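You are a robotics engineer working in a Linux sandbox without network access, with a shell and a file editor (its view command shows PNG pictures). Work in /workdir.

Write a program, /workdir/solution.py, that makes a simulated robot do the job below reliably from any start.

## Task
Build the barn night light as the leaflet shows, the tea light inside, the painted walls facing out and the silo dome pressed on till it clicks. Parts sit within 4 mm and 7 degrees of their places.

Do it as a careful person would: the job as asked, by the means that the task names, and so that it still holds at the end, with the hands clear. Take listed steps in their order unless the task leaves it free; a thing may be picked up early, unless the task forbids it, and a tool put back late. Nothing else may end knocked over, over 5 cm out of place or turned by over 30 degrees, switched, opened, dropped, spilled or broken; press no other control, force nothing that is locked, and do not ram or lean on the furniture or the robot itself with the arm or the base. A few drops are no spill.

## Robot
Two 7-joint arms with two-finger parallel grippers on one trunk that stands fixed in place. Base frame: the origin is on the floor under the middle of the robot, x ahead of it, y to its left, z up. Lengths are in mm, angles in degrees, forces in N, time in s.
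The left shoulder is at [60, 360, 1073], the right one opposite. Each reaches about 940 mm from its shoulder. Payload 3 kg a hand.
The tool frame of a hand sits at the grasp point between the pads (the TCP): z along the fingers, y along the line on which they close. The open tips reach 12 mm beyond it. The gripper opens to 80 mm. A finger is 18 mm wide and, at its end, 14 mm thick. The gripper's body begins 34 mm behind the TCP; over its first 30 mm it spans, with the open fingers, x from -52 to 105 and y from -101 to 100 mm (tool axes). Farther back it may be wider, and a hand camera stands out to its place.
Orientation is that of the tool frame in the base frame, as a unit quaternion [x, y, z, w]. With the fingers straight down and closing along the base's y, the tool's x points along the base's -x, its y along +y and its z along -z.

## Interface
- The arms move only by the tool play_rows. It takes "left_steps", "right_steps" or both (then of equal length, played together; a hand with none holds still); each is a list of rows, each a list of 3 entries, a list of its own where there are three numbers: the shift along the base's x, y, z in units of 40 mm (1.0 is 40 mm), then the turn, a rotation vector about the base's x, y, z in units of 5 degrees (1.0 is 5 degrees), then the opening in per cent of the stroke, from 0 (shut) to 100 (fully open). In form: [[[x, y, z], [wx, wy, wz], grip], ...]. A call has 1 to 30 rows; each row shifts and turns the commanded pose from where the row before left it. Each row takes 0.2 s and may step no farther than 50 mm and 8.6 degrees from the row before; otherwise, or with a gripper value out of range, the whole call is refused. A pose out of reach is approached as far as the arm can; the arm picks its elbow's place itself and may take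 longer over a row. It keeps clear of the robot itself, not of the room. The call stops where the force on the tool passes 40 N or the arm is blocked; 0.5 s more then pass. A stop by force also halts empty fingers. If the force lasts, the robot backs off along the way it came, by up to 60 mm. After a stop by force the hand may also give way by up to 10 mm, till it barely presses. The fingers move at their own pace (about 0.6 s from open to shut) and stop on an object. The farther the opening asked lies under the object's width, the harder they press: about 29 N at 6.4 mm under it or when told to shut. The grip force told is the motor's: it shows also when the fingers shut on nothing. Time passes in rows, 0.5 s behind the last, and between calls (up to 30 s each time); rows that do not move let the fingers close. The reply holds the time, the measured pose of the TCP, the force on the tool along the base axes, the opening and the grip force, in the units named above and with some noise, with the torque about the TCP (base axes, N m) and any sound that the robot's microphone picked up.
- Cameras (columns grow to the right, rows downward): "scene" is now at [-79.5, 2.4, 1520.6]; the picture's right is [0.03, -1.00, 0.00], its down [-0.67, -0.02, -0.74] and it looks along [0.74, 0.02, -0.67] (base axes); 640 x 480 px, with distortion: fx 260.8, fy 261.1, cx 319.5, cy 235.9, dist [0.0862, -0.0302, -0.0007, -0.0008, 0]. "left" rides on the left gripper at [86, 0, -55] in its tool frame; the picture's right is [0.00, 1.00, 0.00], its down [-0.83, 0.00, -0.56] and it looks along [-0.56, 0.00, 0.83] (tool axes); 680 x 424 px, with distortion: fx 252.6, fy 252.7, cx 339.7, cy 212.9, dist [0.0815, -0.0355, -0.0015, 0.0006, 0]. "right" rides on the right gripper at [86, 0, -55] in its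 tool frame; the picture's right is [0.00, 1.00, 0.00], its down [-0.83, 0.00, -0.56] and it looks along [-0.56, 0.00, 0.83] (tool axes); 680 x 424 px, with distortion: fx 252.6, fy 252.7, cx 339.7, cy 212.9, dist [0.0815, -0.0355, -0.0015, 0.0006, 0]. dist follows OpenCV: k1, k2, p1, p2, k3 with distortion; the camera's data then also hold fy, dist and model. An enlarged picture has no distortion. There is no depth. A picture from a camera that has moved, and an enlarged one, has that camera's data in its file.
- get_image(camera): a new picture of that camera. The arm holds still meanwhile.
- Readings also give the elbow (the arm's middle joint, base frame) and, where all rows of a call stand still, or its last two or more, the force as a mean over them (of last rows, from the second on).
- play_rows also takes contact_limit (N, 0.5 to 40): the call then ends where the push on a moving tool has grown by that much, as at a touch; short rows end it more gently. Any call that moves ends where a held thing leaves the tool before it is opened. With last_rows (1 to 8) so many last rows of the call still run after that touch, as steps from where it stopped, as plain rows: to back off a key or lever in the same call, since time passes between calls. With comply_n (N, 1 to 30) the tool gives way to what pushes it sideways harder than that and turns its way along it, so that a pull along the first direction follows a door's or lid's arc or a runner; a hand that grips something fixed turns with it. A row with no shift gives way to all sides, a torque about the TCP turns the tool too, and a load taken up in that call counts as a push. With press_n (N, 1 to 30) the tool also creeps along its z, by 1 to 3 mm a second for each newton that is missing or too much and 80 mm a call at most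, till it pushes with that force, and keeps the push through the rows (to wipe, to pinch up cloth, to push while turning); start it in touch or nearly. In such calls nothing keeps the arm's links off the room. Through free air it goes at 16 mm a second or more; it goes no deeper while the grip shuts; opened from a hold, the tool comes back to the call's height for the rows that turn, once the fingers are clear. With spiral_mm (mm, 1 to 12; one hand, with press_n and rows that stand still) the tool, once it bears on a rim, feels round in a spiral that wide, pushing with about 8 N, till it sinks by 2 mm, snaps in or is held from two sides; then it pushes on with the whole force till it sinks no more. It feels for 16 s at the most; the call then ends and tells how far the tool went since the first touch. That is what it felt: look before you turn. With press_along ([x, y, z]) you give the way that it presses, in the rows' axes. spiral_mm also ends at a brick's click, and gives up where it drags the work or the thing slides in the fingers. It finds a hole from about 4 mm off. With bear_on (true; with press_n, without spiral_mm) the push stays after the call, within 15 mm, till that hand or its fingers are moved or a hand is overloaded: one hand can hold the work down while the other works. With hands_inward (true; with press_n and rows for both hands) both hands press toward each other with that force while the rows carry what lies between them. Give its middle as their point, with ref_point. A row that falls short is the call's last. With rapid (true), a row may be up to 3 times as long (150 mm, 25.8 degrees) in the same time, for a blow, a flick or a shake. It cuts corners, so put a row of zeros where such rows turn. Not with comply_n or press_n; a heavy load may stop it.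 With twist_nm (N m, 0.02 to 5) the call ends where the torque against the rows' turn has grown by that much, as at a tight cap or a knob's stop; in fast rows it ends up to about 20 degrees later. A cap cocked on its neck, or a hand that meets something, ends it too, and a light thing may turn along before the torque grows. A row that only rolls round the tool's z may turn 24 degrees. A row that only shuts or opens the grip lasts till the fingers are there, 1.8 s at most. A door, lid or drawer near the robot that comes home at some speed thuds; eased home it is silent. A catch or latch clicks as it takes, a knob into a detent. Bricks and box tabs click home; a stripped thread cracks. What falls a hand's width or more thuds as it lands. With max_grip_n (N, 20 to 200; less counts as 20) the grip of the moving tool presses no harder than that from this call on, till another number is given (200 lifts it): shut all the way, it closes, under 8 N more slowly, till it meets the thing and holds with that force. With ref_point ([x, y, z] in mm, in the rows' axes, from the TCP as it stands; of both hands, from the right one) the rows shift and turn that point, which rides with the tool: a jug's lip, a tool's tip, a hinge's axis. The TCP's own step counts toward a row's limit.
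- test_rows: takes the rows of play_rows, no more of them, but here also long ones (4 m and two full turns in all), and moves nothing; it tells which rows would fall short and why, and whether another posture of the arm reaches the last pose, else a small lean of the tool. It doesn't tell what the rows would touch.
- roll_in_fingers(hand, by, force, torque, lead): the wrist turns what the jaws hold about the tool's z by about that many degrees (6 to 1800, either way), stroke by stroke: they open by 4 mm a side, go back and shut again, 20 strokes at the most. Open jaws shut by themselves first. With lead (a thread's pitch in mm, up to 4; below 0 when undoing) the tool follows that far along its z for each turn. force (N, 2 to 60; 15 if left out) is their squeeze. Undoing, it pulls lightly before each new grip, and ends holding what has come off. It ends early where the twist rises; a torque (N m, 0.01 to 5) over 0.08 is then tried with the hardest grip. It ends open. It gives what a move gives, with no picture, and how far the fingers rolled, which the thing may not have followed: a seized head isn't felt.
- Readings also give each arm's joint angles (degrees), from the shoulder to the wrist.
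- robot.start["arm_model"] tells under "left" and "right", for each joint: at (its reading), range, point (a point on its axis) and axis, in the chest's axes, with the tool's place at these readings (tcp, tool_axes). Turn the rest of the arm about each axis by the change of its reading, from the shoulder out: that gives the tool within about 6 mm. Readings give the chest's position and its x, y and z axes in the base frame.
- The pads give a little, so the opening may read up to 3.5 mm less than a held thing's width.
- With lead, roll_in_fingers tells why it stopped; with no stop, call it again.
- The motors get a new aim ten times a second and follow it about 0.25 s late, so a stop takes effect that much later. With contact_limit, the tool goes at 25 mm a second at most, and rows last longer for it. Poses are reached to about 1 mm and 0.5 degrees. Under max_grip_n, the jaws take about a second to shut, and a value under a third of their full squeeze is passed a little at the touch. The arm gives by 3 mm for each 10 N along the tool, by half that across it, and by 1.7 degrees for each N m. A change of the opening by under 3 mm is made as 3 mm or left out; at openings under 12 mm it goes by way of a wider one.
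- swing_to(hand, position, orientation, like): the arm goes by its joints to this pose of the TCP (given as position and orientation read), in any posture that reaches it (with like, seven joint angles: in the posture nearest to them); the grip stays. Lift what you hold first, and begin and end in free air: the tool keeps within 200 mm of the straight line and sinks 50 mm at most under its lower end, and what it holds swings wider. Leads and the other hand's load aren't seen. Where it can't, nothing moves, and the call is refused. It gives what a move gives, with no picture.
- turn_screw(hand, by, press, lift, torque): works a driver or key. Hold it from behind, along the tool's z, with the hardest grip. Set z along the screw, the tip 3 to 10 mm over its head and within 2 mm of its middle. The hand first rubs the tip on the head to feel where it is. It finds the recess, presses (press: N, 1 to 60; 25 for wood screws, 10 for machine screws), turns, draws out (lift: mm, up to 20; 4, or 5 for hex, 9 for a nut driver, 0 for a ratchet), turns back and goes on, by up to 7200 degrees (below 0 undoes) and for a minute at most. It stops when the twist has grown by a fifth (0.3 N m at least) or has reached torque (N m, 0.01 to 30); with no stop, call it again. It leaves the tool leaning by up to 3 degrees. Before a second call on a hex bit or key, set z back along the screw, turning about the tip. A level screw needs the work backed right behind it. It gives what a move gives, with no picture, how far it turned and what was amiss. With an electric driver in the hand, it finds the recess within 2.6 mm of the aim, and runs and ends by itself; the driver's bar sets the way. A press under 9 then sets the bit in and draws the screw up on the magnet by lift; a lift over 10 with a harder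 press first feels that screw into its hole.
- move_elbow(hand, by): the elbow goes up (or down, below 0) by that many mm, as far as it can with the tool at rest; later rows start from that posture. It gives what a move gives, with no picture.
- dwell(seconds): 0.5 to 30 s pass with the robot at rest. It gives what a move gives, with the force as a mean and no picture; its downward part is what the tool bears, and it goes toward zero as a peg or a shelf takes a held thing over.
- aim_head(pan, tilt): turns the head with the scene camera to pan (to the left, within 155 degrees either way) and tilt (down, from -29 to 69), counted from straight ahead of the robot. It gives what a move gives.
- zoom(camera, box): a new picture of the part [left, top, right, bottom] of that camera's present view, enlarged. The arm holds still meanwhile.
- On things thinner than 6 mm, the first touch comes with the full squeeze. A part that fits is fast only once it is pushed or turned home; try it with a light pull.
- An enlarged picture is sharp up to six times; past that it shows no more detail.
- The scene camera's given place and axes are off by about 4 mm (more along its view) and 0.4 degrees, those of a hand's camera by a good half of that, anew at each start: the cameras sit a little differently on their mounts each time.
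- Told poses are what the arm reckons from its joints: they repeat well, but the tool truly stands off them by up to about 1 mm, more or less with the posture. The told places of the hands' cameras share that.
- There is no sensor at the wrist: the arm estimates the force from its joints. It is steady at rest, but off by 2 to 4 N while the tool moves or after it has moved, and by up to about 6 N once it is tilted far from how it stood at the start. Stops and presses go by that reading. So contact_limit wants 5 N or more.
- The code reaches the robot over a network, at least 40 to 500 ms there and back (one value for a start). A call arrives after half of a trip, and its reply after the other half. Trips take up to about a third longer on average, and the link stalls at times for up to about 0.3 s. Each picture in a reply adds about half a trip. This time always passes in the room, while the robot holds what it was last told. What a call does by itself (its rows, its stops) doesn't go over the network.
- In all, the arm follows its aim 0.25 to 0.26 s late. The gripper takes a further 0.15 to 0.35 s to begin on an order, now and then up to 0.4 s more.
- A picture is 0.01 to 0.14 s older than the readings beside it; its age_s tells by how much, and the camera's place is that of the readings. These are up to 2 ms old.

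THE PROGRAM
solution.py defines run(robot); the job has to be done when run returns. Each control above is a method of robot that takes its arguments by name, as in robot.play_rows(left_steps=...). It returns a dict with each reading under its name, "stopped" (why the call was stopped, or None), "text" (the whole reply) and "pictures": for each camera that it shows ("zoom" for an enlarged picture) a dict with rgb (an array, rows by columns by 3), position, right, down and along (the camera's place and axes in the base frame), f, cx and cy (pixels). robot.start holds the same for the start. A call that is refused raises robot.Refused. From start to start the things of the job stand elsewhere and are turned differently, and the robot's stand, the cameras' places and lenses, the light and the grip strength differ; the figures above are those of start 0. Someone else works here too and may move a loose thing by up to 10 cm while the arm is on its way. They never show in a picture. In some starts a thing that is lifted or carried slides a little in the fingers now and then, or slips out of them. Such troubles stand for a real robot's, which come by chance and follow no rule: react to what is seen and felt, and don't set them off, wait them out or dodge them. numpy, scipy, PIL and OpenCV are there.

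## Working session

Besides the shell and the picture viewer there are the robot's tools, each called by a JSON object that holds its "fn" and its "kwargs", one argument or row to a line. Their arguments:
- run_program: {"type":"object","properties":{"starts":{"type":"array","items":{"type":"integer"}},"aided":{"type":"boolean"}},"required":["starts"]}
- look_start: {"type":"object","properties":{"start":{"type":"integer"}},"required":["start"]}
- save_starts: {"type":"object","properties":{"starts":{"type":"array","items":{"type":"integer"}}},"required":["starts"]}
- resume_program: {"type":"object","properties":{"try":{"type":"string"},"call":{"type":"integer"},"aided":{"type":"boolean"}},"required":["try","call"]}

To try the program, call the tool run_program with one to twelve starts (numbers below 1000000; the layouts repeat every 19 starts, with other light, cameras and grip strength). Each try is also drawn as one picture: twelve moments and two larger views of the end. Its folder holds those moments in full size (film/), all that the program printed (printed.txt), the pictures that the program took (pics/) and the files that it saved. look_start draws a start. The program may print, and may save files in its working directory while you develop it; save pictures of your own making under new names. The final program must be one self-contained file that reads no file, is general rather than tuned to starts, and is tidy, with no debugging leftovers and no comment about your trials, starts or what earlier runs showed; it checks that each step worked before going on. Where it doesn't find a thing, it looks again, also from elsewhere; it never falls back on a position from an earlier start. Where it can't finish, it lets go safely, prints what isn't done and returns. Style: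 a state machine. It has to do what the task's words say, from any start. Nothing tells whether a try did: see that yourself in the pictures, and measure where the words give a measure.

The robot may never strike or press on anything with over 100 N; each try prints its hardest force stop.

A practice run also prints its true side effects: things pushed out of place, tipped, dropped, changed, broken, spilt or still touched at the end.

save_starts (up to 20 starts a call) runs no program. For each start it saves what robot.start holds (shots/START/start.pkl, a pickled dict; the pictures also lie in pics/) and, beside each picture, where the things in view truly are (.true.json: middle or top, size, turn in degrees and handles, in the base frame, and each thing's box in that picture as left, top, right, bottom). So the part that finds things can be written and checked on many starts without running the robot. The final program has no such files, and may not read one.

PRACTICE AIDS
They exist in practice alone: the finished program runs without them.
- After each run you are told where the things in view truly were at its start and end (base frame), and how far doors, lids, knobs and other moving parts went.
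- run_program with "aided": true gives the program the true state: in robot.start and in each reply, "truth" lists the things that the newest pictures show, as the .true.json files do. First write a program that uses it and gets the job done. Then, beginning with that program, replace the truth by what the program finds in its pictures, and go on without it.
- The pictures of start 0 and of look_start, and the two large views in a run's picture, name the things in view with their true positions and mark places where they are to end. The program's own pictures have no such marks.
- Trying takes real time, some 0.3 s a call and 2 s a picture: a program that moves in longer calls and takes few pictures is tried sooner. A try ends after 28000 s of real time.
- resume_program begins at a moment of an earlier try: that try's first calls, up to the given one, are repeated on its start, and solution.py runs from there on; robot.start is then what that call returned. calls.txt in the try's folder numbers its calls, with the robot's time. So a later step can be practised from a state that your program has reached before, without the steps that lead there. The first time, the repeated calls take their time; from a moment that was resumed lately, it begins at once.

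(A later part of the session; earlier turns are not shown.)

```bash
cd /workdir && cat src/3_arm.py
```

```text
# --------------------------------------------------------------------- moving

DOWN = turn(y=180)          # the tool with its fingers straight down
PAD_MIDDLE = 3.5            # ahead of the TCP
FAST, STEADY, SLOW, CREEP = 32.0, 12.0, 2.5, 0.45      # mm a row


class Trouble(Exception):
    """Something did not go as planned; the job looks afresh and goes on."""


def lean_of(pose):
    """The rotation vector that tips a tool from straight down to this pose."""
    axis = np.cross(-UP, pose[:3, 2])
    return unit(axis) * np.degrees(np.arctan2(norm(axis), -pose[2, 2]))


def twist_of(pose):
    return yaw_of(turn(*-lean_of(pose)) @ pose @ DOWN)


def raised(pose, by):
    return shift(z=by) @ pose


def make_hand(pose, opening):
    palm = Thing("hand", PALM, None, pose)
    return [palm] + [Thing("finger", FINGER, palm, turn(z=side) @ shift(y=opening / 2)) for side in (0, 180)]


class Arm:
    """One arm with its hand and its camera."""

    def __init__(self, robot, side):
        start = robot.start
        self.robot, self.side, self.sign = robot, side, 1 if side == "left" else -1
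        self.shoulder = np.add(start["chest position"], start["arm_model"][side]["point"][0])
        self.hand = make_hand(DOWN, 0)
        self.palm = self.hand[0]
        self.clicked = False
        self.aim = DOWN         # the pose last asked for, from which the next rows count
        self.read(start)
        self.grip = min(self.opening, 80.0)
        self.told_mount = inv(self.pose) @ camera_of(start["pictures"][side])
        self.mount = self.told_mount
        self.rest = shift(430, 520 * self.sign, 1050) @ DOWN

    @property
    def pose(self):
        return self.palm.pose

    def read(self, reply):
        pose = shift(*reply[f"{self.side}_position"])
        pose[:3, :3] = Rotation.from_quat(reply[f"{self.side}_orientation"]).as_matrix()
        self.palm.pose = pose
        lag = six_of(inv(self.aim) @ pose)
        followed = not reply.get("stopped") and norm(lag[:3]) < 1.6 and norm(lag[3:]) < 0.7
        self.aim = self.aim @ motion(lag / 4) if followed else pose
        self.opening, self.joints = reply[f"{self.side}_opening"], reply[f"{self.side}_joint angles"]
        for finger, model in zip(self.hand[1:], make_hand(pose, self.opening)[1:]):
            finger.local = model.local
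        self.clicked |= "click" in reply.get("text", "")

    def posture(self, pose):
        """With the elbow up at this pose: the reach to spare, the wrist's bend and its roll."""
        upper_arm, lower_arm, elbow_kink = 326.6, 392.8, np.radians(12.1)
        along = pose[:3, 2]
        to_flange = pose[:3, 3] - 207 * along - self.shoulder
        forearm = unit(to_flange)
        for _ in range(3):
            crank = unit((forearm @ along) * along - forearm)
            to_wrist = to_flange + 88 * crank
            length = norm(to_wrist)
            cosine = (length ** 2 + lower_arm ** 2 - upper_arm ** 2) / (2 * length * lower_arm)
            rise = np.arcsin(to_wrist[2] / length) - np.arccos(min(cosine, 1)) - elbow_kink
            forearm = np.append(np.cos(rise) * unit(to_wrist[:2]), np.sin(rise))
        bend = np.degrees(np.arccos(forearm @ along)) * np.sign(forearm[2] - along[2])
        roll = self.sign * np.degrees(np.arctan2(pose[:3, 1] @ crank, pose[:3, 0] @ crank))
        return upper_arm + lower_arm - length, bend, wrap(roll + 45) - 45

    def strain(self, pose):
        """How near a pose is to the arm's limits: 0 if it is easy, inf if it is beyond them."""
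        spare, bend, roll = self.posture(pose)
        margins = np.array([spare - 4, bend - 14, 156 - abs(roll + 45)])
        if margins.min() < 0:
            return np.inf
        return 3 * (np.maximum(1 - margins / 22, 0) ** 2).sum()

    def line(self, start, goal, step=FAST):
        """One pose a row from start to goal, turning the way that the wrist can."""
        roll = self.sign * (self.posture(goal)[2] - self.posture(start)[2])
        twist = wrap(twist_of(goal) - twist_of(start) - roll) + roll
        way, tipping = goal[:3, 3] - start[:3, 3], lean_of(goal) - lean_of(start)
        count = int(np.ceil(max(norm(way) / step, np.hypot(twist, norm(tipping)) / 7, 1)))
        paces = np.r_[0.25, 0.6, np.ones(count - 1), 0.6, 0.25] if step > SLOW else np.ones(count)
        return [shift(*start[:3, 3] + t * way) @ turn(*lean_of(start) + t * tipping)
                @ turn(z=twist_of(start) + t * twist) @ DOWN for t in np.cumsum(paces) / paces.sum()]

    def move(self, *legs, opening=None, touch=None):
        """Goes through the legs, each (pose, mm a row). True if a touch of that force ended it."""
        poses = [self.aim]
        for goal, step in legs:
            poses += self.line(poses[-1], goal, step)
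        if opening is not None:
            self.grip = opening
        places = np.round([pose[:3, 3] for pose in poses], 1)       # the robot counts in tenths of a mm
        rows = [[(way / 40).tolist(), (six_of(b @ inv(a))[3:] / 5).tolist(), self.grip / 0.8]
                for way, a, b in zip(np.diff(places, axis=0), poses, poses[1:])]
        limit = {"contact_limit": touch} if touch else {}
        for first in range(0, len(rows), 30):
            reply = self.robot.play_rows(**{f"{self.side}_steps": rows[first:first + 30]}, **limit)
            self.aim = poses[min(first + 30, len(rows))]
            self.read(reply)
            if reply["stopped"]:
                if touch and "force" in reply["stopped"]:
                    return True
                raise Trouble(reply["stopped"])
        return False

        self.grip = opening
        rows = [[[0, 0, 0], [0, 0, 0], opening / 0.8]] * 2
        self.read(self.robot.play_rows(**{f"{self.side}_steps": rows}))

    def raise_elbow(self):
        if abs(self.joints[2]) > 25:
            self.read(self.robot.move_elbow(hand=self.side, by=300))

    def swing_to_rest(self):
        self.read(self.robot.swing_to(hand=self.side, position=self.rest[:3, 3].tolist(),
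                                      orientation=[0, 1, 0, 0], like=[-23, -10, 0, 135, 0, 55, -23]))


# --------------------------------------------------------------- the leaflet


@dataclass
class Grasp:
    pose: np.ndarray        # the tool in the part's frame
    width: float
    cost: float


def grasps(width, heights, ways=(0, 180), leans=(0, 6, 13, 20, 28, 36), at=(0, 0)):
    """Grasps with the pads' middle at one of the heights, of which the first is best.

    Way 0 closes along the part's y; the tool leans about the line on which it closes.
    """
    return [Grasp(shift(*at, height) @ turn(z=way) @ turn(y=lean) @ DOWN @ shift(z=-PAD_MIDDLE),
                  width, abs(lean) / 20 + rank / 2)
            for rank, height in enumerate(heights) for way in ways
            for lean in sorted({side * lean for lean in leans for side in (-1, 1)})]


ANY_TURN = tuple(range(0, 360, 15))
ROUND = (TEA_LIGHT, WHITE_RING, RED_RING, DOME)
GRASPS = {
    TEA_LIGHT: grasps(36, (14.5, 16), (0,)),
    GABLE: grasps(8, (80,), leans=(0, 10, 20)),
    WALL: grasps(8, (45, 48.5), leans=(0,)),
    ROOF: grasps(22, (61, 62.5), (90, -90), (0, 10, 20, 28, 36, 44)),
    CUPOLA: grasps(34, (21.5,), (0, 90, 180, -90)),
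    HEART: grasps(8, (20, 24)),
    WHITE_RING: grasps(46, (26,), (0,), (0, 10, 20)),
    RED_RING: grasps(46, (26,), (0,), (0, 10, 20)),
    DOME: grasps(49, (11.5, 13), (0,)),
    SUNFLOWER: grasps(8, (42,)),
    PINE: grasps(8, (60, 68)),
    FENCE: grasps(56, (23,), (90, -90)),
    BOARD: grasps(10, (78, 88), ANY_TURN, (0, 15, 28, 40, 50), DOWEL[:2]),
}


@dataclass
class Step:
    """A part and where it goes."""
    part: Thing
    base: Thing             # None for the table
    seat: np.ndarray        # on the base
    entries: tuple = (TAB,)     # heights over the seat at which the part enters something tight
    short: float = 0.0      # the hand has no room to take it lower than this
    tip: float = 0.0        # it is tipped by this much about its x on the way in
    grasps: list = None

    @property
    def goal(self):
        return self.base.pose @ self.seat if self.base else self.seat

    @property
    def release(self):
        """The part's pose where the hand lets go of it."""
        return self.goal @ shift(z=(self.short - TAB) / 2) @ turn(x=self.tip) @ shift(z=(self.short + TAB) / 2)


def leaflet(board, rack):
    """The kit's parts in the order in which they go on."""
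    def racked(name, shape, x, y):
        return Thing(name, shape, rack, shift(x, y))

    def on_dowel(name, shape, height):
        over = DOWEL[2] - height
        return Step(Thing(name, shape), board, shift(*DOWEL[:2], height), (over,), max(over - 60.5, 0))

    roof, cupola = Thing("roof", ROOF), Thing("cupola", CUPOLA)
    between_gables = (62, 58, 54, TAB)
    return [
        Step(Thing("tea light", TEA_LIGHT), board, shift(*BARN, -3), (3,)),
        Step(racked("front gable", GABLE, 64, 105.5), board, shift(-35, -22)),
        Step(racked("back gable", GABLE, -64, 105.5), board, shift(-35, 66) @ turn(z=180)),
        Step(racked("left wall", WALL, -64, 35), board, shift(-79, 22) @ turn(z=-90), between_gables),
        Step(racked("right wall", WALL, 64, 35), board, shift(9, 22) @ turn(z=90), between_gables,
             short=5.0, tip=-3.0, grasps=grasps(8, (55,), leans=(0,))),
        Step(roof, board, shift(*BARN, 48), (10, 6)),
        Step(cupola, roof, shift(z=65)),
        Step(racked("heart", HEART, 0, -100), cupola, shift(z=28)),
        on_dowel("lower white ring", WHITE_RING, 0),
        on_dowel("red ring", RED_RING, 30),
        on_dowel("upper white ring", WHITE_RING, 60),
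        on_dowel("dome", DOME, 90),
        Step(racked("left sunflower", SUNFLOWER, -32, -35), board, shift(-125, -12)),
        Step(racked("right sunflower", SUNFLOWER, 32, -35), board, shift(128, -14)),
        Step(racked("right pine", PINE, 100, -35), board, shift(134, 58)),
        Step(racked("left pine", PINE, -100, -35), board, shift(-128, 58)),
        Step(racked("right fence", FENCE, 82, -100), board, shift(75, -66)),
        Step(racked("left fence", FENCE, -82, -100), board, shift(-115, -66)),
    ]
```

```bash
cd /workdir && cat src/4_bench.py
```

```text
# ------------------------------------------------------ the bench and its plan

TABLE_HEIGHT = 740.0
UPRIGHT_REACH = 786.0       # from the shoulder, with the fingers straight down and some to spare
LOOK_HEIGHT = 60.0          # of the hand over a grasp when it looks
PICTURE = np.array([680, 424])


def flat(pose):
    return np.array([*pose[:2, 3], yaw_of(pose)])


def spots(places, points):
    """Where points (k, 2) of a thing lie when it stands at places (..., x y yaw)."""
    turned = np.exp(1j * np.radians(places[..., None, 2])) * (np.array(points) @ (1, 1j))
    return places[..., None, :2] + np.stack([turned.real, turned.imag], -1)


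def footprint(size):
    return oblong(0, 0, *size[:2])


def outside(places, size, points):
    """How far the nearest of the points (..., k, 2) lies outside a slab at these places."""
    local = ((points - places[..., None, :2]) @ (1, 1j)) * np.exp(-1j * np.radians(places[..., None, 2]))
    over = np.stack([abs(local.real), abs(local.imag)], -1) - size[:2]
    return (norm(np.maximum(over, 0)) + np.minimum(over.max(-1), 0)).min(-1)


def between(boards, racks):
    return np.minimum(outside(boards, BOARD_SIZE, spots(racks, footprint(RACK_SIZE))),
                      outside(racks, RACK_SIZE, spots(boards, footprint(BOARD_SIZE))))


def grid(*axes):
    return np.stack(np.meshgrid(*axes), -1).reshape(-1, len(axes)).astype(float)


def girth(thing):
    return norm(thing.corners()[:, :2] - thing.middle()[:2]).max()


@dataclass
class Plan:
    """A grasp that suits both ends of a move, with the turn that the part has at each."""
    arm: Arm
    grasp: Grasp
    first: int
    last: int


@dataclass
class Haul:
    """A slide of the board or the rack over the table, by something that stands in it."""
    base: Thing
    handles: list
    way: np.ndarray         # x, y and yaw along it

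    @property
    def size(self):
        return BOARD_SIZE if self.base.shape is BOARD else RACK_SIZE

    @property
    def goal(self):
        return shift(*self.way[-1, :2], self.base.pose[2, 3]) @ turn(z=self.way[-1, 2])


class Bench:
    """What is known of the table and its things, and the ways to look at and reach them."""

    def __init__(self, robot):
        self.robot = robot
        self.arms = self.left, self.right = Arm(robot, "left"), Arm(robot, "right")
        self.board, self.rack = Thing("board", BOARD), Thing("rack", RACK)
        self.steps = leaflet(self.board, self.rack)
        self.things = [self.board, self.rack] + [step.part for step in self.steps]
        self.colour = np.zeros(3)
        self.scene_error = np.eye(4)
        self.front_edge = self.overview = self.rack_home = None

    def known(self):
        return [thing for thing in self.things if thing.known]

    def loose(self):
        return [thing for thing in self.known()[2:] if thing.carrier is None]

    # Getting about.

    def travel(self, arm, goal, opening=None):
        """Up, across above everything, and down to the goal."""
        carried = [t for t in arm.hand + self.known() if t.rides_on(arm.palm)]
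        points = apply(inv(arm.pose), np.vstack([t.corners() for t in carried]))
        hang = max(-(points @ pose[2, :3]).min() for pose in (arm.pose, goal))
        track = np.linspace(arm.pose[:2, 3], goal[:2, 3], 20)
        tops = [t.corners()[:, 2].max() for t in self.known()
                if t not in carried and norm(track - t.middle()[:2]).min() < 150 + girth(t)]
        level = max(max(tops + [TABLE_HEIGHT + 75]) + 25 + hang, min(arm.pose[2, 3], goal[2, 3]))
        up, over = (raised(pose, max(level - pose[2, 3], 0)) for pose in (arm.pose, goal))
        if up[2, 3] > arm.pose[2, 3] + 3:
            arm.move((up, FAST))
        arm.raise_elbow()
        arm.move((over, FAST), opening=opening)
        if over[2, 3] > goal[2, 3] + 1:
            arm.move((goal, 2 * STEADY))

    def rest(self, *arms):
        """Takes the arms out of the way and out of the scene camera's view."""
        for arm in arms:
            if norm(arm.pose[:3, 3] - arm.rest[:3, 3]) > 20:
                if self.board.known:
                    self.travel(arm, arm.rest)
                arm.swing_to_rest()

    # Looking.

    def view(self, picture, camera):
        return View(picture, camera, self.things + self.left.hand + self.right.hand, TABLE_HEIGHT, self.colour)

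    def look(self, arm, points=None):
        """A picture from the hand, enlarged on the points if there are any."""
        low, high = np.zeros(2), PICTURE
        if points is not None:
            local = apply(inv(arm.pose @ arm.mount), points)
            pixels = PICTURE / 2 + 260 * local[:, :2] / np.maximum(local[:, 2:], 1)
            size = PICTURE * np.clip(((np.ptp(pixels, axis=0) + 50) / PICTURE).max(), 0.3, 1)
            low = np.clip((pixels.min(0) + pixels.max(0) - size) / 2, 0, PICTURE - size)
            high = low + size
        picture = self.robot.zoom(camera=arm.side, box=[int(v) for v in (*low, *high)])["pictures"]["zoom"]
        arm.palm.pose = camera_of(picture) @ inv(arm.told_mount)
        return self.view(picture, arm.pose @ arm.mount)

    @staticmethod
    def aimed(arm, target, bearing, height):
        """The pose with this bearing and height from which the camera looks at the target, or near it."""
        camera = shift(z=height) @ bearing @ arm.mount
        seen = camera[:3, 3] + camera[:3, 2] * (target[2] - camera[2, 3]) / camera[2, 2]
        pose = shift(*(target - seen)[:2], height) @ bearing
        while arm.posture(pose)[0] < 30:
            pose[:2, 3] += 5 * unit(arm.shoulder[:2] - pose[:2, 3])
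        return pose

    def viewpoints(self, arm, thing):
        """Poses of the hand for looking at the thing, those that show most of it first."""
        def merit(pose):
            blank = {"rgb": np.zeros((*PICTURE[::-1], 3)), "f": 500, "cx": PICTURE[0] / 2, "cy": PICTURE[1] / 2}
            view = View(blank, pose @ arm.mount, self.things, TABLE_HEIGHT, self.colour)
            contrast = np.minimum(norm(view.edges([thing])[2]) - 30, 40).clip(0).sum()
            return contrast / (150 + abs(arm.posture(pose)[2] - arm.posture(arm.pose)[2]))

        height = max(t.corners()[:, 2].max() for t in self.known()) + 45
        poses = [self.aimed(arm, thing.middle(), turn(z=side) @ DOWN, height) for side in range(-150, 180, 30)]
        return sorted((pose for pose in poses if arm.strain(pose) < 1), key=merit, reverse=True)

    def survey(self):
        """Finds the table and all that stands on it with the scene camera."""
        self.rest(*self.arms)
        self.robot.aim_head(pan=2, tilt=42)
        picture = self.robot.zoom(camera="scene", box=[160, 120, 480, 360])["pictures"]["zoom"]
        view = self.overview = self.view(picture, self.scene_error @ camera_of(picture))
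        if self.front_edge is None:
            self.find_table(view)
        standing = sorted((t for t in self.things if t.carrier is None), key=lambda t: -t.shape.radius)
        for thing in standing:
            if thing.known and not self.settle(view, thing, 6, 0):
                thing.local = None
        for thing in standing:
            if not thing.known:
                self.search(view, thing)

    def find_table(self, view):
        xs, ys = np.arange(400, 1000, 2.0), np.arange(-400, 400, 10.0)
        pixels = view.project(np.stack(np.meshgrid(xs, ys, TABLE_HEIGHT), -1)[:, :, 0])
        colours = view.sample(view.rgb, pixels)
        top = colours[:, xs > 580].reshape(-1, 3).astype(float)
        self.colour[:] = np.median(top, 0)
        for _ in range(5):
            self.colour[:] = top[np.argsort(norm(top - self.colour))[:len(top) // 2]].mean(0)
        bare = (norm(unit(colours) - unit(self.colour)) < 0.06) & (norm(colours) > 0.75 * norm(self.colour))
        begins = xs[(gaussian_filter1d(bare * 1.0, 2, axis=1) > 0.5).argmax(1)]
        self.front_edge = least_squares(lambda line: np.polyval(line, ys) - begins,
                                        [0, np.median(begins)], loss="cauchy", f_scale=3).x

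    def on_table(self, points):
        """How far behind the table's front edge the points (..., 2) lie."""
        return points[..., 0] - np.polyval(self.front_edge, points[..., 1])

    @staticmethod
    def settle(view, thing, reach, rise=1.0):
        """Fits a thing that stands on the table near where it is thought to be."""
        before = thing.pose
        rise *= thing.shape in (BOARD, RACK)
        spread = (reach, reach, rise, 0, 0, 0 if thing.shape in ROUND else 60 * reach / thing.shape.radius)
        thing.pose = raised(before, TABLE_HEIGHT - thing.corners()[:, 2].min())
        match = view.fit(thing, spread, reach, shift(*thing.middle()))
        if thing.shape is CUPOLA and norm(view.eye - thing.middle()) < 300:     # only its louvres tell its front
            first = thing.pose
            thing.pose = first @ turn(z=90 if yaw_of(first) < -90 else -90)
            other = view.fit(thing, spread, 2, shift(*thing.middle()))
            if (other.share - 0.5) * other.count > (match.share - 0.5) * match.count + 5:
                match = other
            else:
                thing.pose = first
        if not match.good():
            thing.pose = before
        return match.good()

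    def search(self, view, thing):
        """Looks for a thing all over a picture."""
        yaws = {BOARD: range(-150, -29, 6), RACK: range(-138, -41, 6), ROOF: range(-180, 0, 10),
                CUPOLA: range(-120, -30, 30)}.get(thing.shape, [-90])
        stances = [shift(z=TABLE_HEIGHT - thing.shape.corners[:, 2].min()) @ turn(z=yaw) for yaw in yaws]
        thing.carrier = thing.local = best = None
        best_share = 0.62
        for thing.local in view.guesses(thing.shape, stances, 6):
            match = view.fit(thing, (10, 10, 0, 0, 0, 15 * (len(yaws) > 1)), 12)
            if match.share > best_share and match.count > 50 and all(
                    gap(thing, other) > -3 for other in self.known() if not other.rides_on(thing)):
                best, best_share = thing.pose, match.share
        thing.local = best

    def calibrate(self, arm):
        """Finds how the hand's camera sits on its mount, from views of the board from all sides."""
        views = []
        for side in (-110, -55, 0, 55) if arm is self.left else (110, 55, 0, -55):
            target = apply(self.board.pose, (-50 * arm.sign, -30, 0))
            self.travel(arm, self.aimed(arm, target, turn(z=side) @ turn(y=18) @ DOWN, target[2] + 180), 80)
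            view = self.look(arm)
            if view.fit(self.board, (8, 8, 4, 0.7, 0.7, 3), 16).good():
                views.append((arm.pose, inv(view.camera) @ self.board.pose))
        if len(views) < 3:
            raise Trouble(f"the {arm.side} camera does not find the board")

        def mount_and_board(x):
            return arm.told_mount @ motion(x[:6]), shift(*x[6:9]) @ turn(z=x[9])

        def errors(x):
            mount, board = mount_and_board(x)
            seen = [six_of(inv(board) @ tool @ mount @ shown) / (0.4, 0.4, 0.4, 0.1, 0.1, 0.06)
                    for tool, shown in views]
            level = (x[8] - TABLE_HEIGHT - BOARD_SIZE[2]) / 0.5
            return np.r_[np.ravel(seen), x[:6] / (2.5, 2.5, 2.5, 0.3, 0.3, 0.3), level]

        start = np.r_[np.zeros(6), self.board.pose[:3, 3], yaw_of(self.board.pose)]
        arm.mount, self.board.pose = mount_and_board(least_squares(errors, start, loss="soft_l1", f_scale=2).x)

    # Choosing grasps.

    def crowding(self, tool, opening, part):
        """How tight it is for the hand on its way down to this pose: 0 if free, inf if it would touch."""
        cost = 0.0
        for height in (0, 20, 50):
            hand = make_hand(raised(tool, height), opening)
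            lowest = [piece.corners()[:, 2].min() - TABLE_HEIGHT for piece in hand]
            rooms = np.array([gap(piece, thing, 9) for piece in hand for thing in self.known()
                              if thing is not part or piece is hand[0]] + [lowest[0] - 3])
            if rooms.min() < 1 or min(lowest) < 1.5:
                return np.inf
            cost = max(cost, 4 * (np.maximum(1 - rooms / 9, 0) ** 2).sum())
        return cost

    def plan(self, mover, part, choices, firsts, lasts, arms=None):
        """The best grasp of `part` that takes `mover` from one of `firsts` to one of `lasts`."""
        rest, hold = mover.local, inv(mover.pose) @ part.pose

        def in_reach(arm, grasp, poses):
            tools = [pose @ hold @ grasp.pose for pose in poses]
            costs = [max(arm.strain(tool), arm.strain(raised(tool, 1000 - tool[2, 3]) if tool[2, 3] < 900 else tool) / 2)
                     + abs(arm.posture(tool)[2]) / 150 for tool in tools]
            return sorted((cost, k) for k, cost in enumerate(costs) if cost < np.inf)

        def clearest(grasp, poses, ranked, bound):
            best = None
            for cost, k in ranked:
                if cost < bound - 0.3:
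                    mover.pose = poses[k]
                    cost += self.crowding(part.pose @ grasp.pose, grasp.width + 12, part)
                    if cost < bound:
                        bound, best = cost, k
            return bound, best

        options = [(arm, grasp, in_reach(arm, grasp, firsts), in_reach(arm, grasp, lasts))
                   for arm in arms or self.arms for grasp in choices]
        options = sorted((o for o in options if o[2] and o[3]), key=lambda o: o[1].cost + o[2][0][0] + o[3][0][0])
        best, bound = None, 1e3
        for arm, grasp, starts, ends in options:
            start_cost, first = clearest(grasp, firsts, starts, bound - grasp.cost - ends[0][0])
            end_cost, last = clearest(grasp, lasts, ends, bound - grasp.cost - start_cost)
            if first is not None and last is not None:
                best, bound = Plan(arm, grasp, first, last), grasp.cost + start_cost + end_cost
        mover.local = rest
        return best

    # Bringing the board and the rack into reach.

    def overreach(self, arm, points):
        return norm(points - arm.shoulder[:2]).max(-1) - UPRIGHT_REACH

    def best_haul(self, base, handles, ways, costs):
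        """The cheapest of the ways (n, k, 3) on which the board and the rack stay apart."""
        board, rack = (ways, flat(self.rack.pose)) if base is self.board else (flat(self.board.pose), ways)
        room = between(board, rack)
        costs = costs + 40 * np.maximum(np.minimum(room[:, 0] - 1, 14) - room.min(1), 0)
        costs += 10 * np.maximum(14 - room[:, -1], 0) + 0.1 * norm((ways[:, -1] - ways[:, 0]) * (1, 1, 4))
        way = ways[costs.argmin()]
        return Haul(base, handles, way) if norm((way[-1] - way[0]) * (1, 1, 3)) > 7 else None

    def rack_haul(self):
        """The rack comes forward while its plates are out of reach, and then goes back."""
        parts = [thing for thing in self.things if thing.carrier is self.rack]
        if not parts:
            return None
        here, slots = flat(self.rack.pose), [part.local[:2, 3] for part in parts]
        ends = self.rack_home + grid(np.arange(-200, 1, 4), np.arange(0, 41, 4), [0])
        too_far = self.overreach(self.left, spots(ends, slots))
        if self.overreach(self.left, spots(self.rack_home, slots)) < 0:
            ends, too_far = self.rack_home[None], np.zeros(1)
            if norm((here - self.rack_home) * (1, 1, 1.5)) < 14:
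                return None
        elif self.overreach(self.left, spots(here, slots)) < 4:
            return None
        handles = sorted(parts, key=lambda part: (part.shape is not SUNFLOWER, abs(part.local[0, 3])))
        costs = 10 * np.maximum(too_far + 6, 0)
        return self.best_haul(self.rack, handles, np.linspace(here, ends, 9, axis=1), costs)

    def board_haul(self):
        """The board comes by its dowel till the front gable can go in, and by that gable the rest of the way."""
        gable = self.steps[1].part
        steered = gable.carrier is self.board
        far_points = [(-35, 66), (-150, 58), (142, 58), (170, -14)] if steered else [(-35, -22)]

        def misfits(places):
            too_far = self.overreach(self.left, spots(places, far_points))
            overhang = 5 - self.on_table(spots(places, [(-134, -66), (94, -66)])).min(-1)
            if not steered:
                return np.stack([too_far, overhang], -1)
            return np.stack([too_far, overhang, 8 - between(places, self.rack_home),
                             self.overreach(self.right, spots(places, [DOWEL[:2]]))], -1)

        here = flat(self.board.pose)
        if misfits(here).max() < 4:
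            return None
        if steered:
            ends = grid(np.arange(560, 760, 4), np.arange(-100, 240, 5), np.arange(-126, -70, 2))
            ends = ends[np.argsort(misfits(ends).max(1))[:4000]]
            ways = np.linspace(here, ends, 9, axis=1)
        else:
            ways = self.trailing(here, grid(np.arange(-160, 61, 4), np.arange(-80, 121, 4)))
        corners = self.on_table(spots(ways[:, -1], footprint(BOARD_SIZE))).min(1)
        misfit = misfits(ways[:, -1])
        costs = (10 * np.maximum(misfit, 0) + np.maximum(misfit + 12, 0) ** 2 / 8).sum(1)
        return self.best_haul(self.board, [gable if steered else self.board], ways,
                              costs + 0.5 * np.maximum(10 - corners, 0))

    @staticmethod
    def trailing(here, pulls):
        """The ways of the board when its dowel is pulled by so much; it swings as it follows."""
        friction_radius, stages = 125, 8
        ways = [np.tile(here, (len(pulls), 1))]
        for _ in range(stages):
            dowel = spots(ways[-1], [DOWEL[:2]])[:, 0]
            lever, pull = dowel - ways[-1][:, :2], pulls / stages
            swing = (lever[:, 0] * pull[:, 1] - lever[:, 1] * pull[:, 0]) / (friction_radius ** 2 + norm(lever) ** 2)
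            at_dowel = np.c_[dowel + pull, ways[-1][:, 2] + np.degrees(swing)]
            ways.append(np.c_[spots(at_dowel, [-DOWEL[:2]])[:, 0], at_dowel[:, 2]])
        return np.stack(ways, 1)

    def in_the_way(self, haul):
        """The loose things that a haul would push or hem in."""
        def hindered(thing):
            room = outside(haul.way, haul.size, thing.corners()[:, :2])
            return room.min() < min(room[0] - 3, 25) or (thing.shape is CUPOLA and room[-1] < min(room[0], 60))
        return [thing for thing in self.loose() if hindered(thing)]

    def free_places(self, thing, haul=None):
        """Poses on bare table, to the right of the work, in which the thing could wait; nearest first."""
        places = np.stack(np.meshgrid(*SEARCHED, TABLE_HEIGHT), -1)[:, :, 0]
        pixels = self.overview.project(places)
        bare = (self.overview.sample(self.overview.likeness(self.colour), pixels) > 0.4) & self.overview.shows(pixels)
        bare = cv2.medianBlur(bare.astype(np.uint8), 3)
        points = places[::3, ::3, :2].reshape(-1, 2)
        room = 4 * cv2.distanceTransform(bare, cv2.DIST_L2, 3)[::3, ::3].ravel() + 25
        room = np.minimum(room, self.on_table(points) + 20)
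        for other in self.loose():
            room = np.minimum(room, norm(points - other.middle()[:2]) - girth(other))
        slabs = [(flat(self.board.pose)[None], BOARD_SIZE), (flat(self.rack.pose)[None], RACK_SIZE)]
        for way, size in slabs + ([(haul.way, haul.size)] if haul else []):
            room = np.minimum(room, outside(way[:, None], size, points[:, None]).min(0) - 25)
        room -= girth(thing)
        cost = (norm(points - thing.middle()[:2]) + 3 * np.maximum(points[:, 1] + 240, 0)
                + 6 * np.maximum(60 - room, 0))
        fit = np.flatnonzero((room > 38) & (self.overreach(self.right, points[:, None]) < -20))
        return [shift(*points[k], TABLE_HEIGHT) @ turn(z=-90) for k in fit[np.argsort(cost[fit])]]
```

```bash
cd /workdir && cat src/5_job.py; cat devwrap.py
```

```text
# -------------------------------------------------------------------- the job

TOUCH = 9.0             # N; what counts as meeting something
CLICK_FORCE = 30.0


class Job:
    """The state machine. Each state is a method that returns the next state."""

    def __init__(self, robot):
        self.robot, self.bench = robot, Bench(robot)
        self.todo = list(self.bench.steps)
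        self.step = self.haul = self.plan = None
        self.troubles = self.tries = 0

    def run(self):
        state = self.survey
        while state:
            try:
                state = state()
            except (Trouble, self.robot.Refused) as trouble:
                print(f"Trouble: {trouble}")
                self.troubles += 1
                if state == self.finish:
                    break
                state = self.recover if self.troubles <= 3 else self.finish
        print("Not done: " + ", ".join(step.part.name for step in self.todo) if self.todo else "All parts are on.")

    @property
    def arm(self):
        return self.plan.arm

    # The states.

    def survey(self):
        bench = self.bench
        bench.survey()
        missing = [thing.name for thing in bench.things if thing.carrier is None and not thing.known]
        if missing:
            raise Trouble("cannot find the " + ", ".join(missing))
        return self.calibrate if bench.rack_home is None else self.choose

    def calibrate(self):
        bench = self.bench
        for arm in bench.arms:
            bench.rest(*(other for other in bench.arms if other is not arm))
            bench.calibrate(arm)
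        measured = bench.board.pose
        if not bench.overview.fit(bench.board, (10, 10, 5, 0, 0, 2), 14).good():
            raise Trouble("the board has moved")
        bench.scene_error = measured @ inv(bench.board.pose) @ bench.scene_error
        bench.board.pose, bench.front_edge = measured, None
        bench.survey()
        bench.rack_home = flat(bench.rack.pose) + (-8, 24, 0)
        return self.choose

    def choose(self):
        """Decides what comes next: a part, or what has to be moved for its sake."""
        bench = self.bench
        if not self.todo:
            return self.finish
        self.step, self.tries = self.todo[0], 0
        self.haul = None
        if self.step.part.shape is not TEA_LIGHT:
            self.haul = bench.rack_haul() or (bench.board_haul() if self.step.part.shape is GABLE else None)
        if self.haul:
            return self.clear_way if bench.in_the_way(self.haul) else self.drag
        self.plan = self.plan_for(self.step)
        if not self.plan:
            raise Trouble(f"no grasp suits the {self.step.part.name}")
        return self.pick

    def clear_way(self):
        """Finds a place for a thing that is in the way of the haul."""
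        for thing in self.bench.in_the_way(self.haul):
            places = self.bench.free_places(thing, self.haul)
            for place in places[:1] + places[5::len(places) // 8 + 1]:
                self.step = Step(thing, None, place, ())
                self.plan = self.plan_for(self.step)
                if self.plan:
                    return self.pick
        raise Trouble(f"cannot clear the way for the {self.haul.base.name}")

    def drag(self):
        """Slides the board or the rack over the table."""
        bench, haul, base = self.bench, self.haul, self.haul.base
        for handle in haul.handles:
            goal = haul.goal
            if handle is base:      # the dowel turns in the fingers
                goal = shift(*(apply(goal, DOWEL) - apply(base.pose, DOWEL))) @ base.pose
            self.plan = bench.plan(base, handle, GRASPS[handle.shape], [base.pose], [goal])
            if self.plan:
                break
        else:
            raise Trouble(f"cannot reach the {base.name}")
        self.grasp(handle)
        end = goal @ inv(base.pose) @ self.arm.pose
        end[2, 3] = self.arm.pose[2, 3]
        give = 4 * unit(end[:3, 3] - self.arm.pose[:3, 3])
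        self.arm.move((shift(*give) @ end, 6), (end, SLOW))
        base.pose = haul.goal
        self.let_go()
        if not bench.settle(bench.look(self.arm), base, 25):
            return self.survey
        return self.choose

    def pick(self):
        """Takes the part and lifts it clear."""
        part, arm = self.step.part, self.arm
        part.pose = part.pose @ turn(z=self.turns(part)[self.plan.first])
        self.grasp(part)
        part.hand_to(arm.palm)
        off = six_of(part.local @ self.plan.grasp.pose) * (1, 0, 1, 0, 1, 0)    # the pads centre it
        part.local = motion(off) @ inv(self.plan.grasp.pose)
        arm.move((raised(arm.pose, 14), 2 * SLOW))
        return self.carry

    def carry(self):
        """Brings the part over its place."""
        self.bench.travel(self.arm, self.tool_at(max(self.step.entries, default=0) + 28))
        return self.insert

    def insert(self):
        """Lines the part up by sight and lowers it till it is in."""
        step, arm = self.step, self.arm
        entry = max(step.entries, default=0)
        self.line_up()
        if not arm.move((self.tool_at(entry + 12), 2 * SLOW), (self.tool_at(entry + 5), SLOW), touch=TOUCH):
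            self.line_up()
            legs = []
            for height in step.entries:
                legs += [(self.tool_at(height + 1.5), SLOW), (self.tool_at(max(height - 2.5, step.short)), CREEP)]
            if step.short:
                legs += [(self.tool_at(step.short + 1.5), SLOW), (self.tool_at(step.short), CREEP)]
            else:
                legs += [(self.tool_at(min(1.5, entry or 1.5)), SLOW / 2), (self.tool_at(-14 if step.part.shape is DOME and step.base else -1.5), CREEP)]
            arm.move(*legs, touch=CLICK_FORCE if step.part.shape is DOME and step.base else TOUCH)
        if step.part.pose[2, 3] - step.release[2, 3] < 1.8:
            return self.release
        self.tries += 1
        if self.tries > 6:
            raise Trouble(f"the {step.part.name} does not go in")
        arm.move((raised(arm.pose, self.tool_at(entry + 15)[2, 3] - arm.pose[2, 3]), 2 * SLOW))
        return self.insert

    def release(self):
        step = self.step
        step.part.carrier, step.part.local = step.base, step.seat
        self.let_go()
        self.tries = 0
        return self.check

    def check(self):
        """Looks whether the part sits in its place."""
        step, part = self.step, self.step.part
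        if step.base is None:
            return self.choose if self.bench.settle(self.bench.look(self.arm), part, 5) else self.survey
        self.bench.travel(self.arm, self.bench.viewpoints(self.arm, part)[0])
        view = self.bench.look(self.arm, np.vstack([part.corners() + d for d in box(50, 50, (0,), 0)[0]]))
        self.find_base(view)
        match = view.fit(part, (0.4, 0.4, 3, 2, 2, 0 if part.shape in ROUND else 1), 6)
        off = six_of(inv(step.seat) @ part.local)
        if not match.good(0.45):
            raise Trouble(f"the {part.name} does not show in its place")
        if off[2] > 2.2 or norm(off[3:]) > 4:
            return self.press
        print(f"The {part.name} is on.")
        self.todo.pop(0)
        self.troubles = 0
        return self.choose

    def press(self):
        """Presses the part home with the shut fingers."""
        part = self.step.part
        self.tries += 1
        if self.tries > 2:
            raise Trouble(f"the {part.name} does not go home")
        top = part.shape.corners[:, 2].max()
        choices = grasps(-12, (top + 12 - PAD_MIDDLE,), (0, 90, 180, -90), (0, 15))
        self.plan = self.bench.plan(part, part, choices, [part.pose], [self.step.goal], [self.arm]) or None
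        if not self.plan:
            raise Trouble(f"no room to press the {part.name}")
        above, home = (pose @ self.plan.grasp.pose for pose in (part.pose, self.step.goal))
        proud = above[2, 3] - home[2, 3]
        self.bench.travel(self.arm, raised(home, proud + 20), 0)
        self.arm.move((raised(home, proud + 4), SLOW), (raised(home, -2), CREEP),
                      touch=CLICK_FORCE if part.shape is DOME else 1.5 * TOUCH)
        self.arm.move((raised(self.arm.pose, LOOK_HEIGHT), STEADY))
        part.local = self.step.seat
        return self.check

    def recover(self):
        """Frees the hands before a fresh look."""
        for arm in self.bench.arms:
            if any(thing.carrier is arm.palm for thing in self.bench.things):
                return self.finish
            if arm.grip == 0:
                arm.set_grip(min(arm.opening + 10, 80))
        return self.survey

    def finish(self):
        for arm in self.bench.arms:
            arm.set_grip(min(arm.opening + 10, 80))
        self.bench.rest(*self.bench.arms)

    # What the states share.

    @staticmethod
    def turns(part):
        """The turns about its z that leave a part the same."""
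        return ANY_TURN if part.shape in ROUND else (0,)

    def plan_for(self, step):
        part = step.part
        turns = [turn(z=angle) for angle in self.turns(part)]
        return self.bench.plan(part, part, step.grasps or GRASPS[part.shape],
                               [part.pose @ t for t in turns], [step.release @ t for t in turns])

    def tool_at(self, height):
        """The tool's pose that has the held part so far over its seat."""
        part = self.step.part
        release = self.step.release @ turn(z=self.turns(part)[self.plan.last])
        probe = 0.6 * self.tries ** 0.5 * np.exp(2.4j * self.tries)
        return shift(probe.real, probe.imag, height - self.step.short) @ release @ inv(part.local)

    def grasp(self, part):
        """Goes over the part, looks, goes down and shuts the fingers on it."""
        bench, arm, grasp = self.bench, self.arm, self.plan.grasp
        bench.rest(*(other for other in bench.arms if other is not arm))
        bench.travel(arm, raised(part.pose @ grasp.pose, LOOK_HEIGHT), grasp.width + 12)
        base = part.carrier or part
        view = bench.look(arm, part.corners() if base.shape.radius < 100 else None)
        if not bench.settle(view, base, 8):
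            raise Trouble(f"the {base.name} is not where it was")
        tool = part.pose @ grasp.pose
        if abs(wrap(twist_of(tool) - twist_of(arm.pose))) > 20:
            raise Trouble(f"the {base.name} is turned")
        overlap = part.corners()[:, 2].max() - tool[2, 3] + 13
        arm.move((raised(tool, overlap + 6), STEADY))
        if arm.move((raised(tool, 4), SLOW), touch=TOUCH) or arm.move((tool, SLOW / 2), touch=TOUCH):
            raise Trouble(f"the fingers met something at the {part.name}")
        arm.set_grip(0)
        if not -3.5 < arm.opening - grasp.width < 1.5:
            raise Trouble(f"the fingers missed the {part.name}")

    def let_go(self):
        arm = self.arm
        arm.set_grip(self.plan.grasp.width + 10)
        arm.move((raised(arm.pose, LOOK_HEIGHT), STEADY))

    def find_base(self, view):
        """Fits the board and, where the part goes on another one, that one too."""
        base = self.step.base
        found = self.bench.settle(view, self.bench.board, 4)
        if base is not self.bench.board:
            found = view.fit(base, (1, 1, 0.5, 0.5, 0.5, 1), 3).good(0.4)
        if not found:
            raise Trouble(f"the {base.name} is not where it was")

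    def line_up(self):
        """Measures the place and the held part in one picture."""
        arm, part = self.arm, self.step.part
        view = self.bench.look(arm)
        if self.step.base:
            self.find_base(view)
        held = part.local
        if not view.fit(part, (0.4, 0.5, 0.4, 0.2, 0.4, 0.2), 3, arm.pose).good(0.4):
            part.local = held


def run(robot):
    Job(robot).run()


# ======================================================== development logging
import pickle as _pk, time as _time, traceback as _tb, builtins as _bi
np.set_printoptions(suppress=True, precision=2, linewidth=200)
_LOG = open("log.txt", "w"); _FITS = []; _S = dict(n=0, t=0.0, truth=None, pic=0)
def _log(*a): _bi.print(f"[{_S['n']} {_S['t']:.0f}]", *a, file=_LOG, flush=True)
def print(*a):
    _log("PRINT", *a)
    if "is on" not in str(a[0]): _bi.print(f"[{_S['n']}]", *a)
class _Rec:
    def __init__(s, r): s._r = r; s.start = r.start; s.Refused = r.Refused
    def __getattr__(s, name):
        def call(**k):
            r = getattr(s._r, name)(**k); _S['n'] += 1; _S['t'] = r.get('time', _S['t'])
            if r.get('truth'): _S['truth'] = r['truth']
            if name == 'zoom':
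                _S['pic'] = _S['n']; _log('zoom', k['camera'], k['box']); return r
            h = k.get('hand') or ('left' if 'left_steps' in k else 'right')
            odd = {a: b for a, b in r.items() if not a.startswith(('left', 'right', 'time', 'chest', 'head', 'text', 'pict', 'truth', 'stopped'))}
            if odd: _log('  odd', odd)
            rows = k.get(h + '_steps'); d = np.sum([x[0] for x in rows], 0) * 40 if rows else ''
            extra = [l for l in r['text'].split('\n') if l and not l.startswith(('left_', 'right_', 'time', 'chest', 'head')) and 'joints allow' not in l]
            _log(name[:5], h[0], len(rows or []), d, k.get('contact_limit', ''), '->', r[h + '_position'], 'F', r[h + '_wrist_force'], 'o', r[h + '_opening'], 'q', np.round(r[h + '_joint angles']).astype(int), ' | '.join(extra)[:260])
            _watch(r, h)
            return r
        return call
_W = {}
def _watch(r, h):
    job = _S.get('job')
    if not job or not r.get('truth'): return
    arm = getattr(job.bench, h)
    T = shift(*r[h + '_position']); T[:3, :3] = Rotation.from_quat(r[h + '_orientation']).as_matrix()
    for t in job.bench.things:
        if t.carrier is not arm.palm:
            if t.carrier is None or t.carrier.shape is not PALM: _W.pop(t.name, None)
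            continue
        c = [q for q in r['truth'] if t.name.split()[-1] in q['name']]
        if not c: continue
        m = apply(T @ t.local, t.shape.middle); q = min(c, key=lambda q: norm(m - q['centre'])); loc = apply(inv(T), q['centre'])
        if t.name not in _W:
            if norm(m - q['centre']) > 30: continue
            _W[t.name] = apply(t.local, t.shape.middle)
        if norm(loc - _W[t.name]) > 2.6 and norm(_W[t.name]) < 90:
            _log('  SLIP', t.name, 'tool-frame', loc - _W[t.name], 'at', q['centre'], 'tilt', q['tilt'], 'yaw', q['yaw']); _W[t.name] = loc
_fit0 = View.fit
_init0 = View.__init__
def _init(self, *a):
    _init0(self, *a); self.pic = _S['pic']
View.__init__ = _init
def _fit(self, thing, spread, reach=8.0, about=None, **k):
    idx = {id(t): i for i, t in enumerate(self.things)}
    rec = dict(pic=self.pic, camera=self.camera, f=self.focal, c=self.centre, colour=np.array(self.table_colour), thing=idx.get(id(thing)), spread=spread, reach=reach, about=about, truth=_S['truth'],
               state=[(idx.get(id(t.carrier)), t.local) for t in self.things])
    before = thing.pose; frame = before if about is None else about
    m = _fit0(self, thing, spread, reach, about, **k); _FITS.append(rec)
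    err = ''
    for t in _S['truth'] or []:
        d = thing.middle() - t['centre']
        if norm(d) < 12 and thing.name.split()[-1] in t['name']: err = f"true-err {d} {wrap(2 * (yaw_of(thing.pose) - t['yaw'])) / 2:.1f} tilt {t['tilt']}"
    _log(f"  fit#{len(_FITS) - 1}", thing.name, f"{m.share:.2f}/{m.count}", six_of(inv(frame) @ thing.pose @ inv(before) @ frame), '@', thing.pose[:3, 3], f"{yaw_of(thing.pose):.1f}", err)
    return m
View.fit = _fit
def _wrap(name):
    f = getattr(Job, name)
    def g(self):
        t0 = _time.process_time(); _log('==', name, self.step.part.name if self.step else '')
        if name in ('pick',): _log('  plan', self.arm.side, six_of(self.plan.grasp.pose @ DOWN), self.plan.first, self.plan.last)
        if name == 'drag': _log('  haul', self.haul.base.name, self.haul.way[0], self.haul.way[-1])
        r = f(self)
        if _time.process_time() - t0 > 3: _log('  cpu %.1f' % (_time.process_time() - t0))
        return r
    setattr(Job, name, g)
_names = list(vars(Job))
for _n in _names[_names.index('survey'):_names.index('finish') + 1]: _wrap(_n)
def run(robot):
    t0 = _time.time()
    try: _S['job'] = Job(_Rec(robot)); _S['job'].run()
    except Exception: _log(_tb.format_exc()); _bi.print(_tb.format_exc()[-900:])
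    _pk.dump(_FITS, open('fits.pkl', 'wb')); _log('real', _time.time() - t0, 'cpu', _time.process_time())
```

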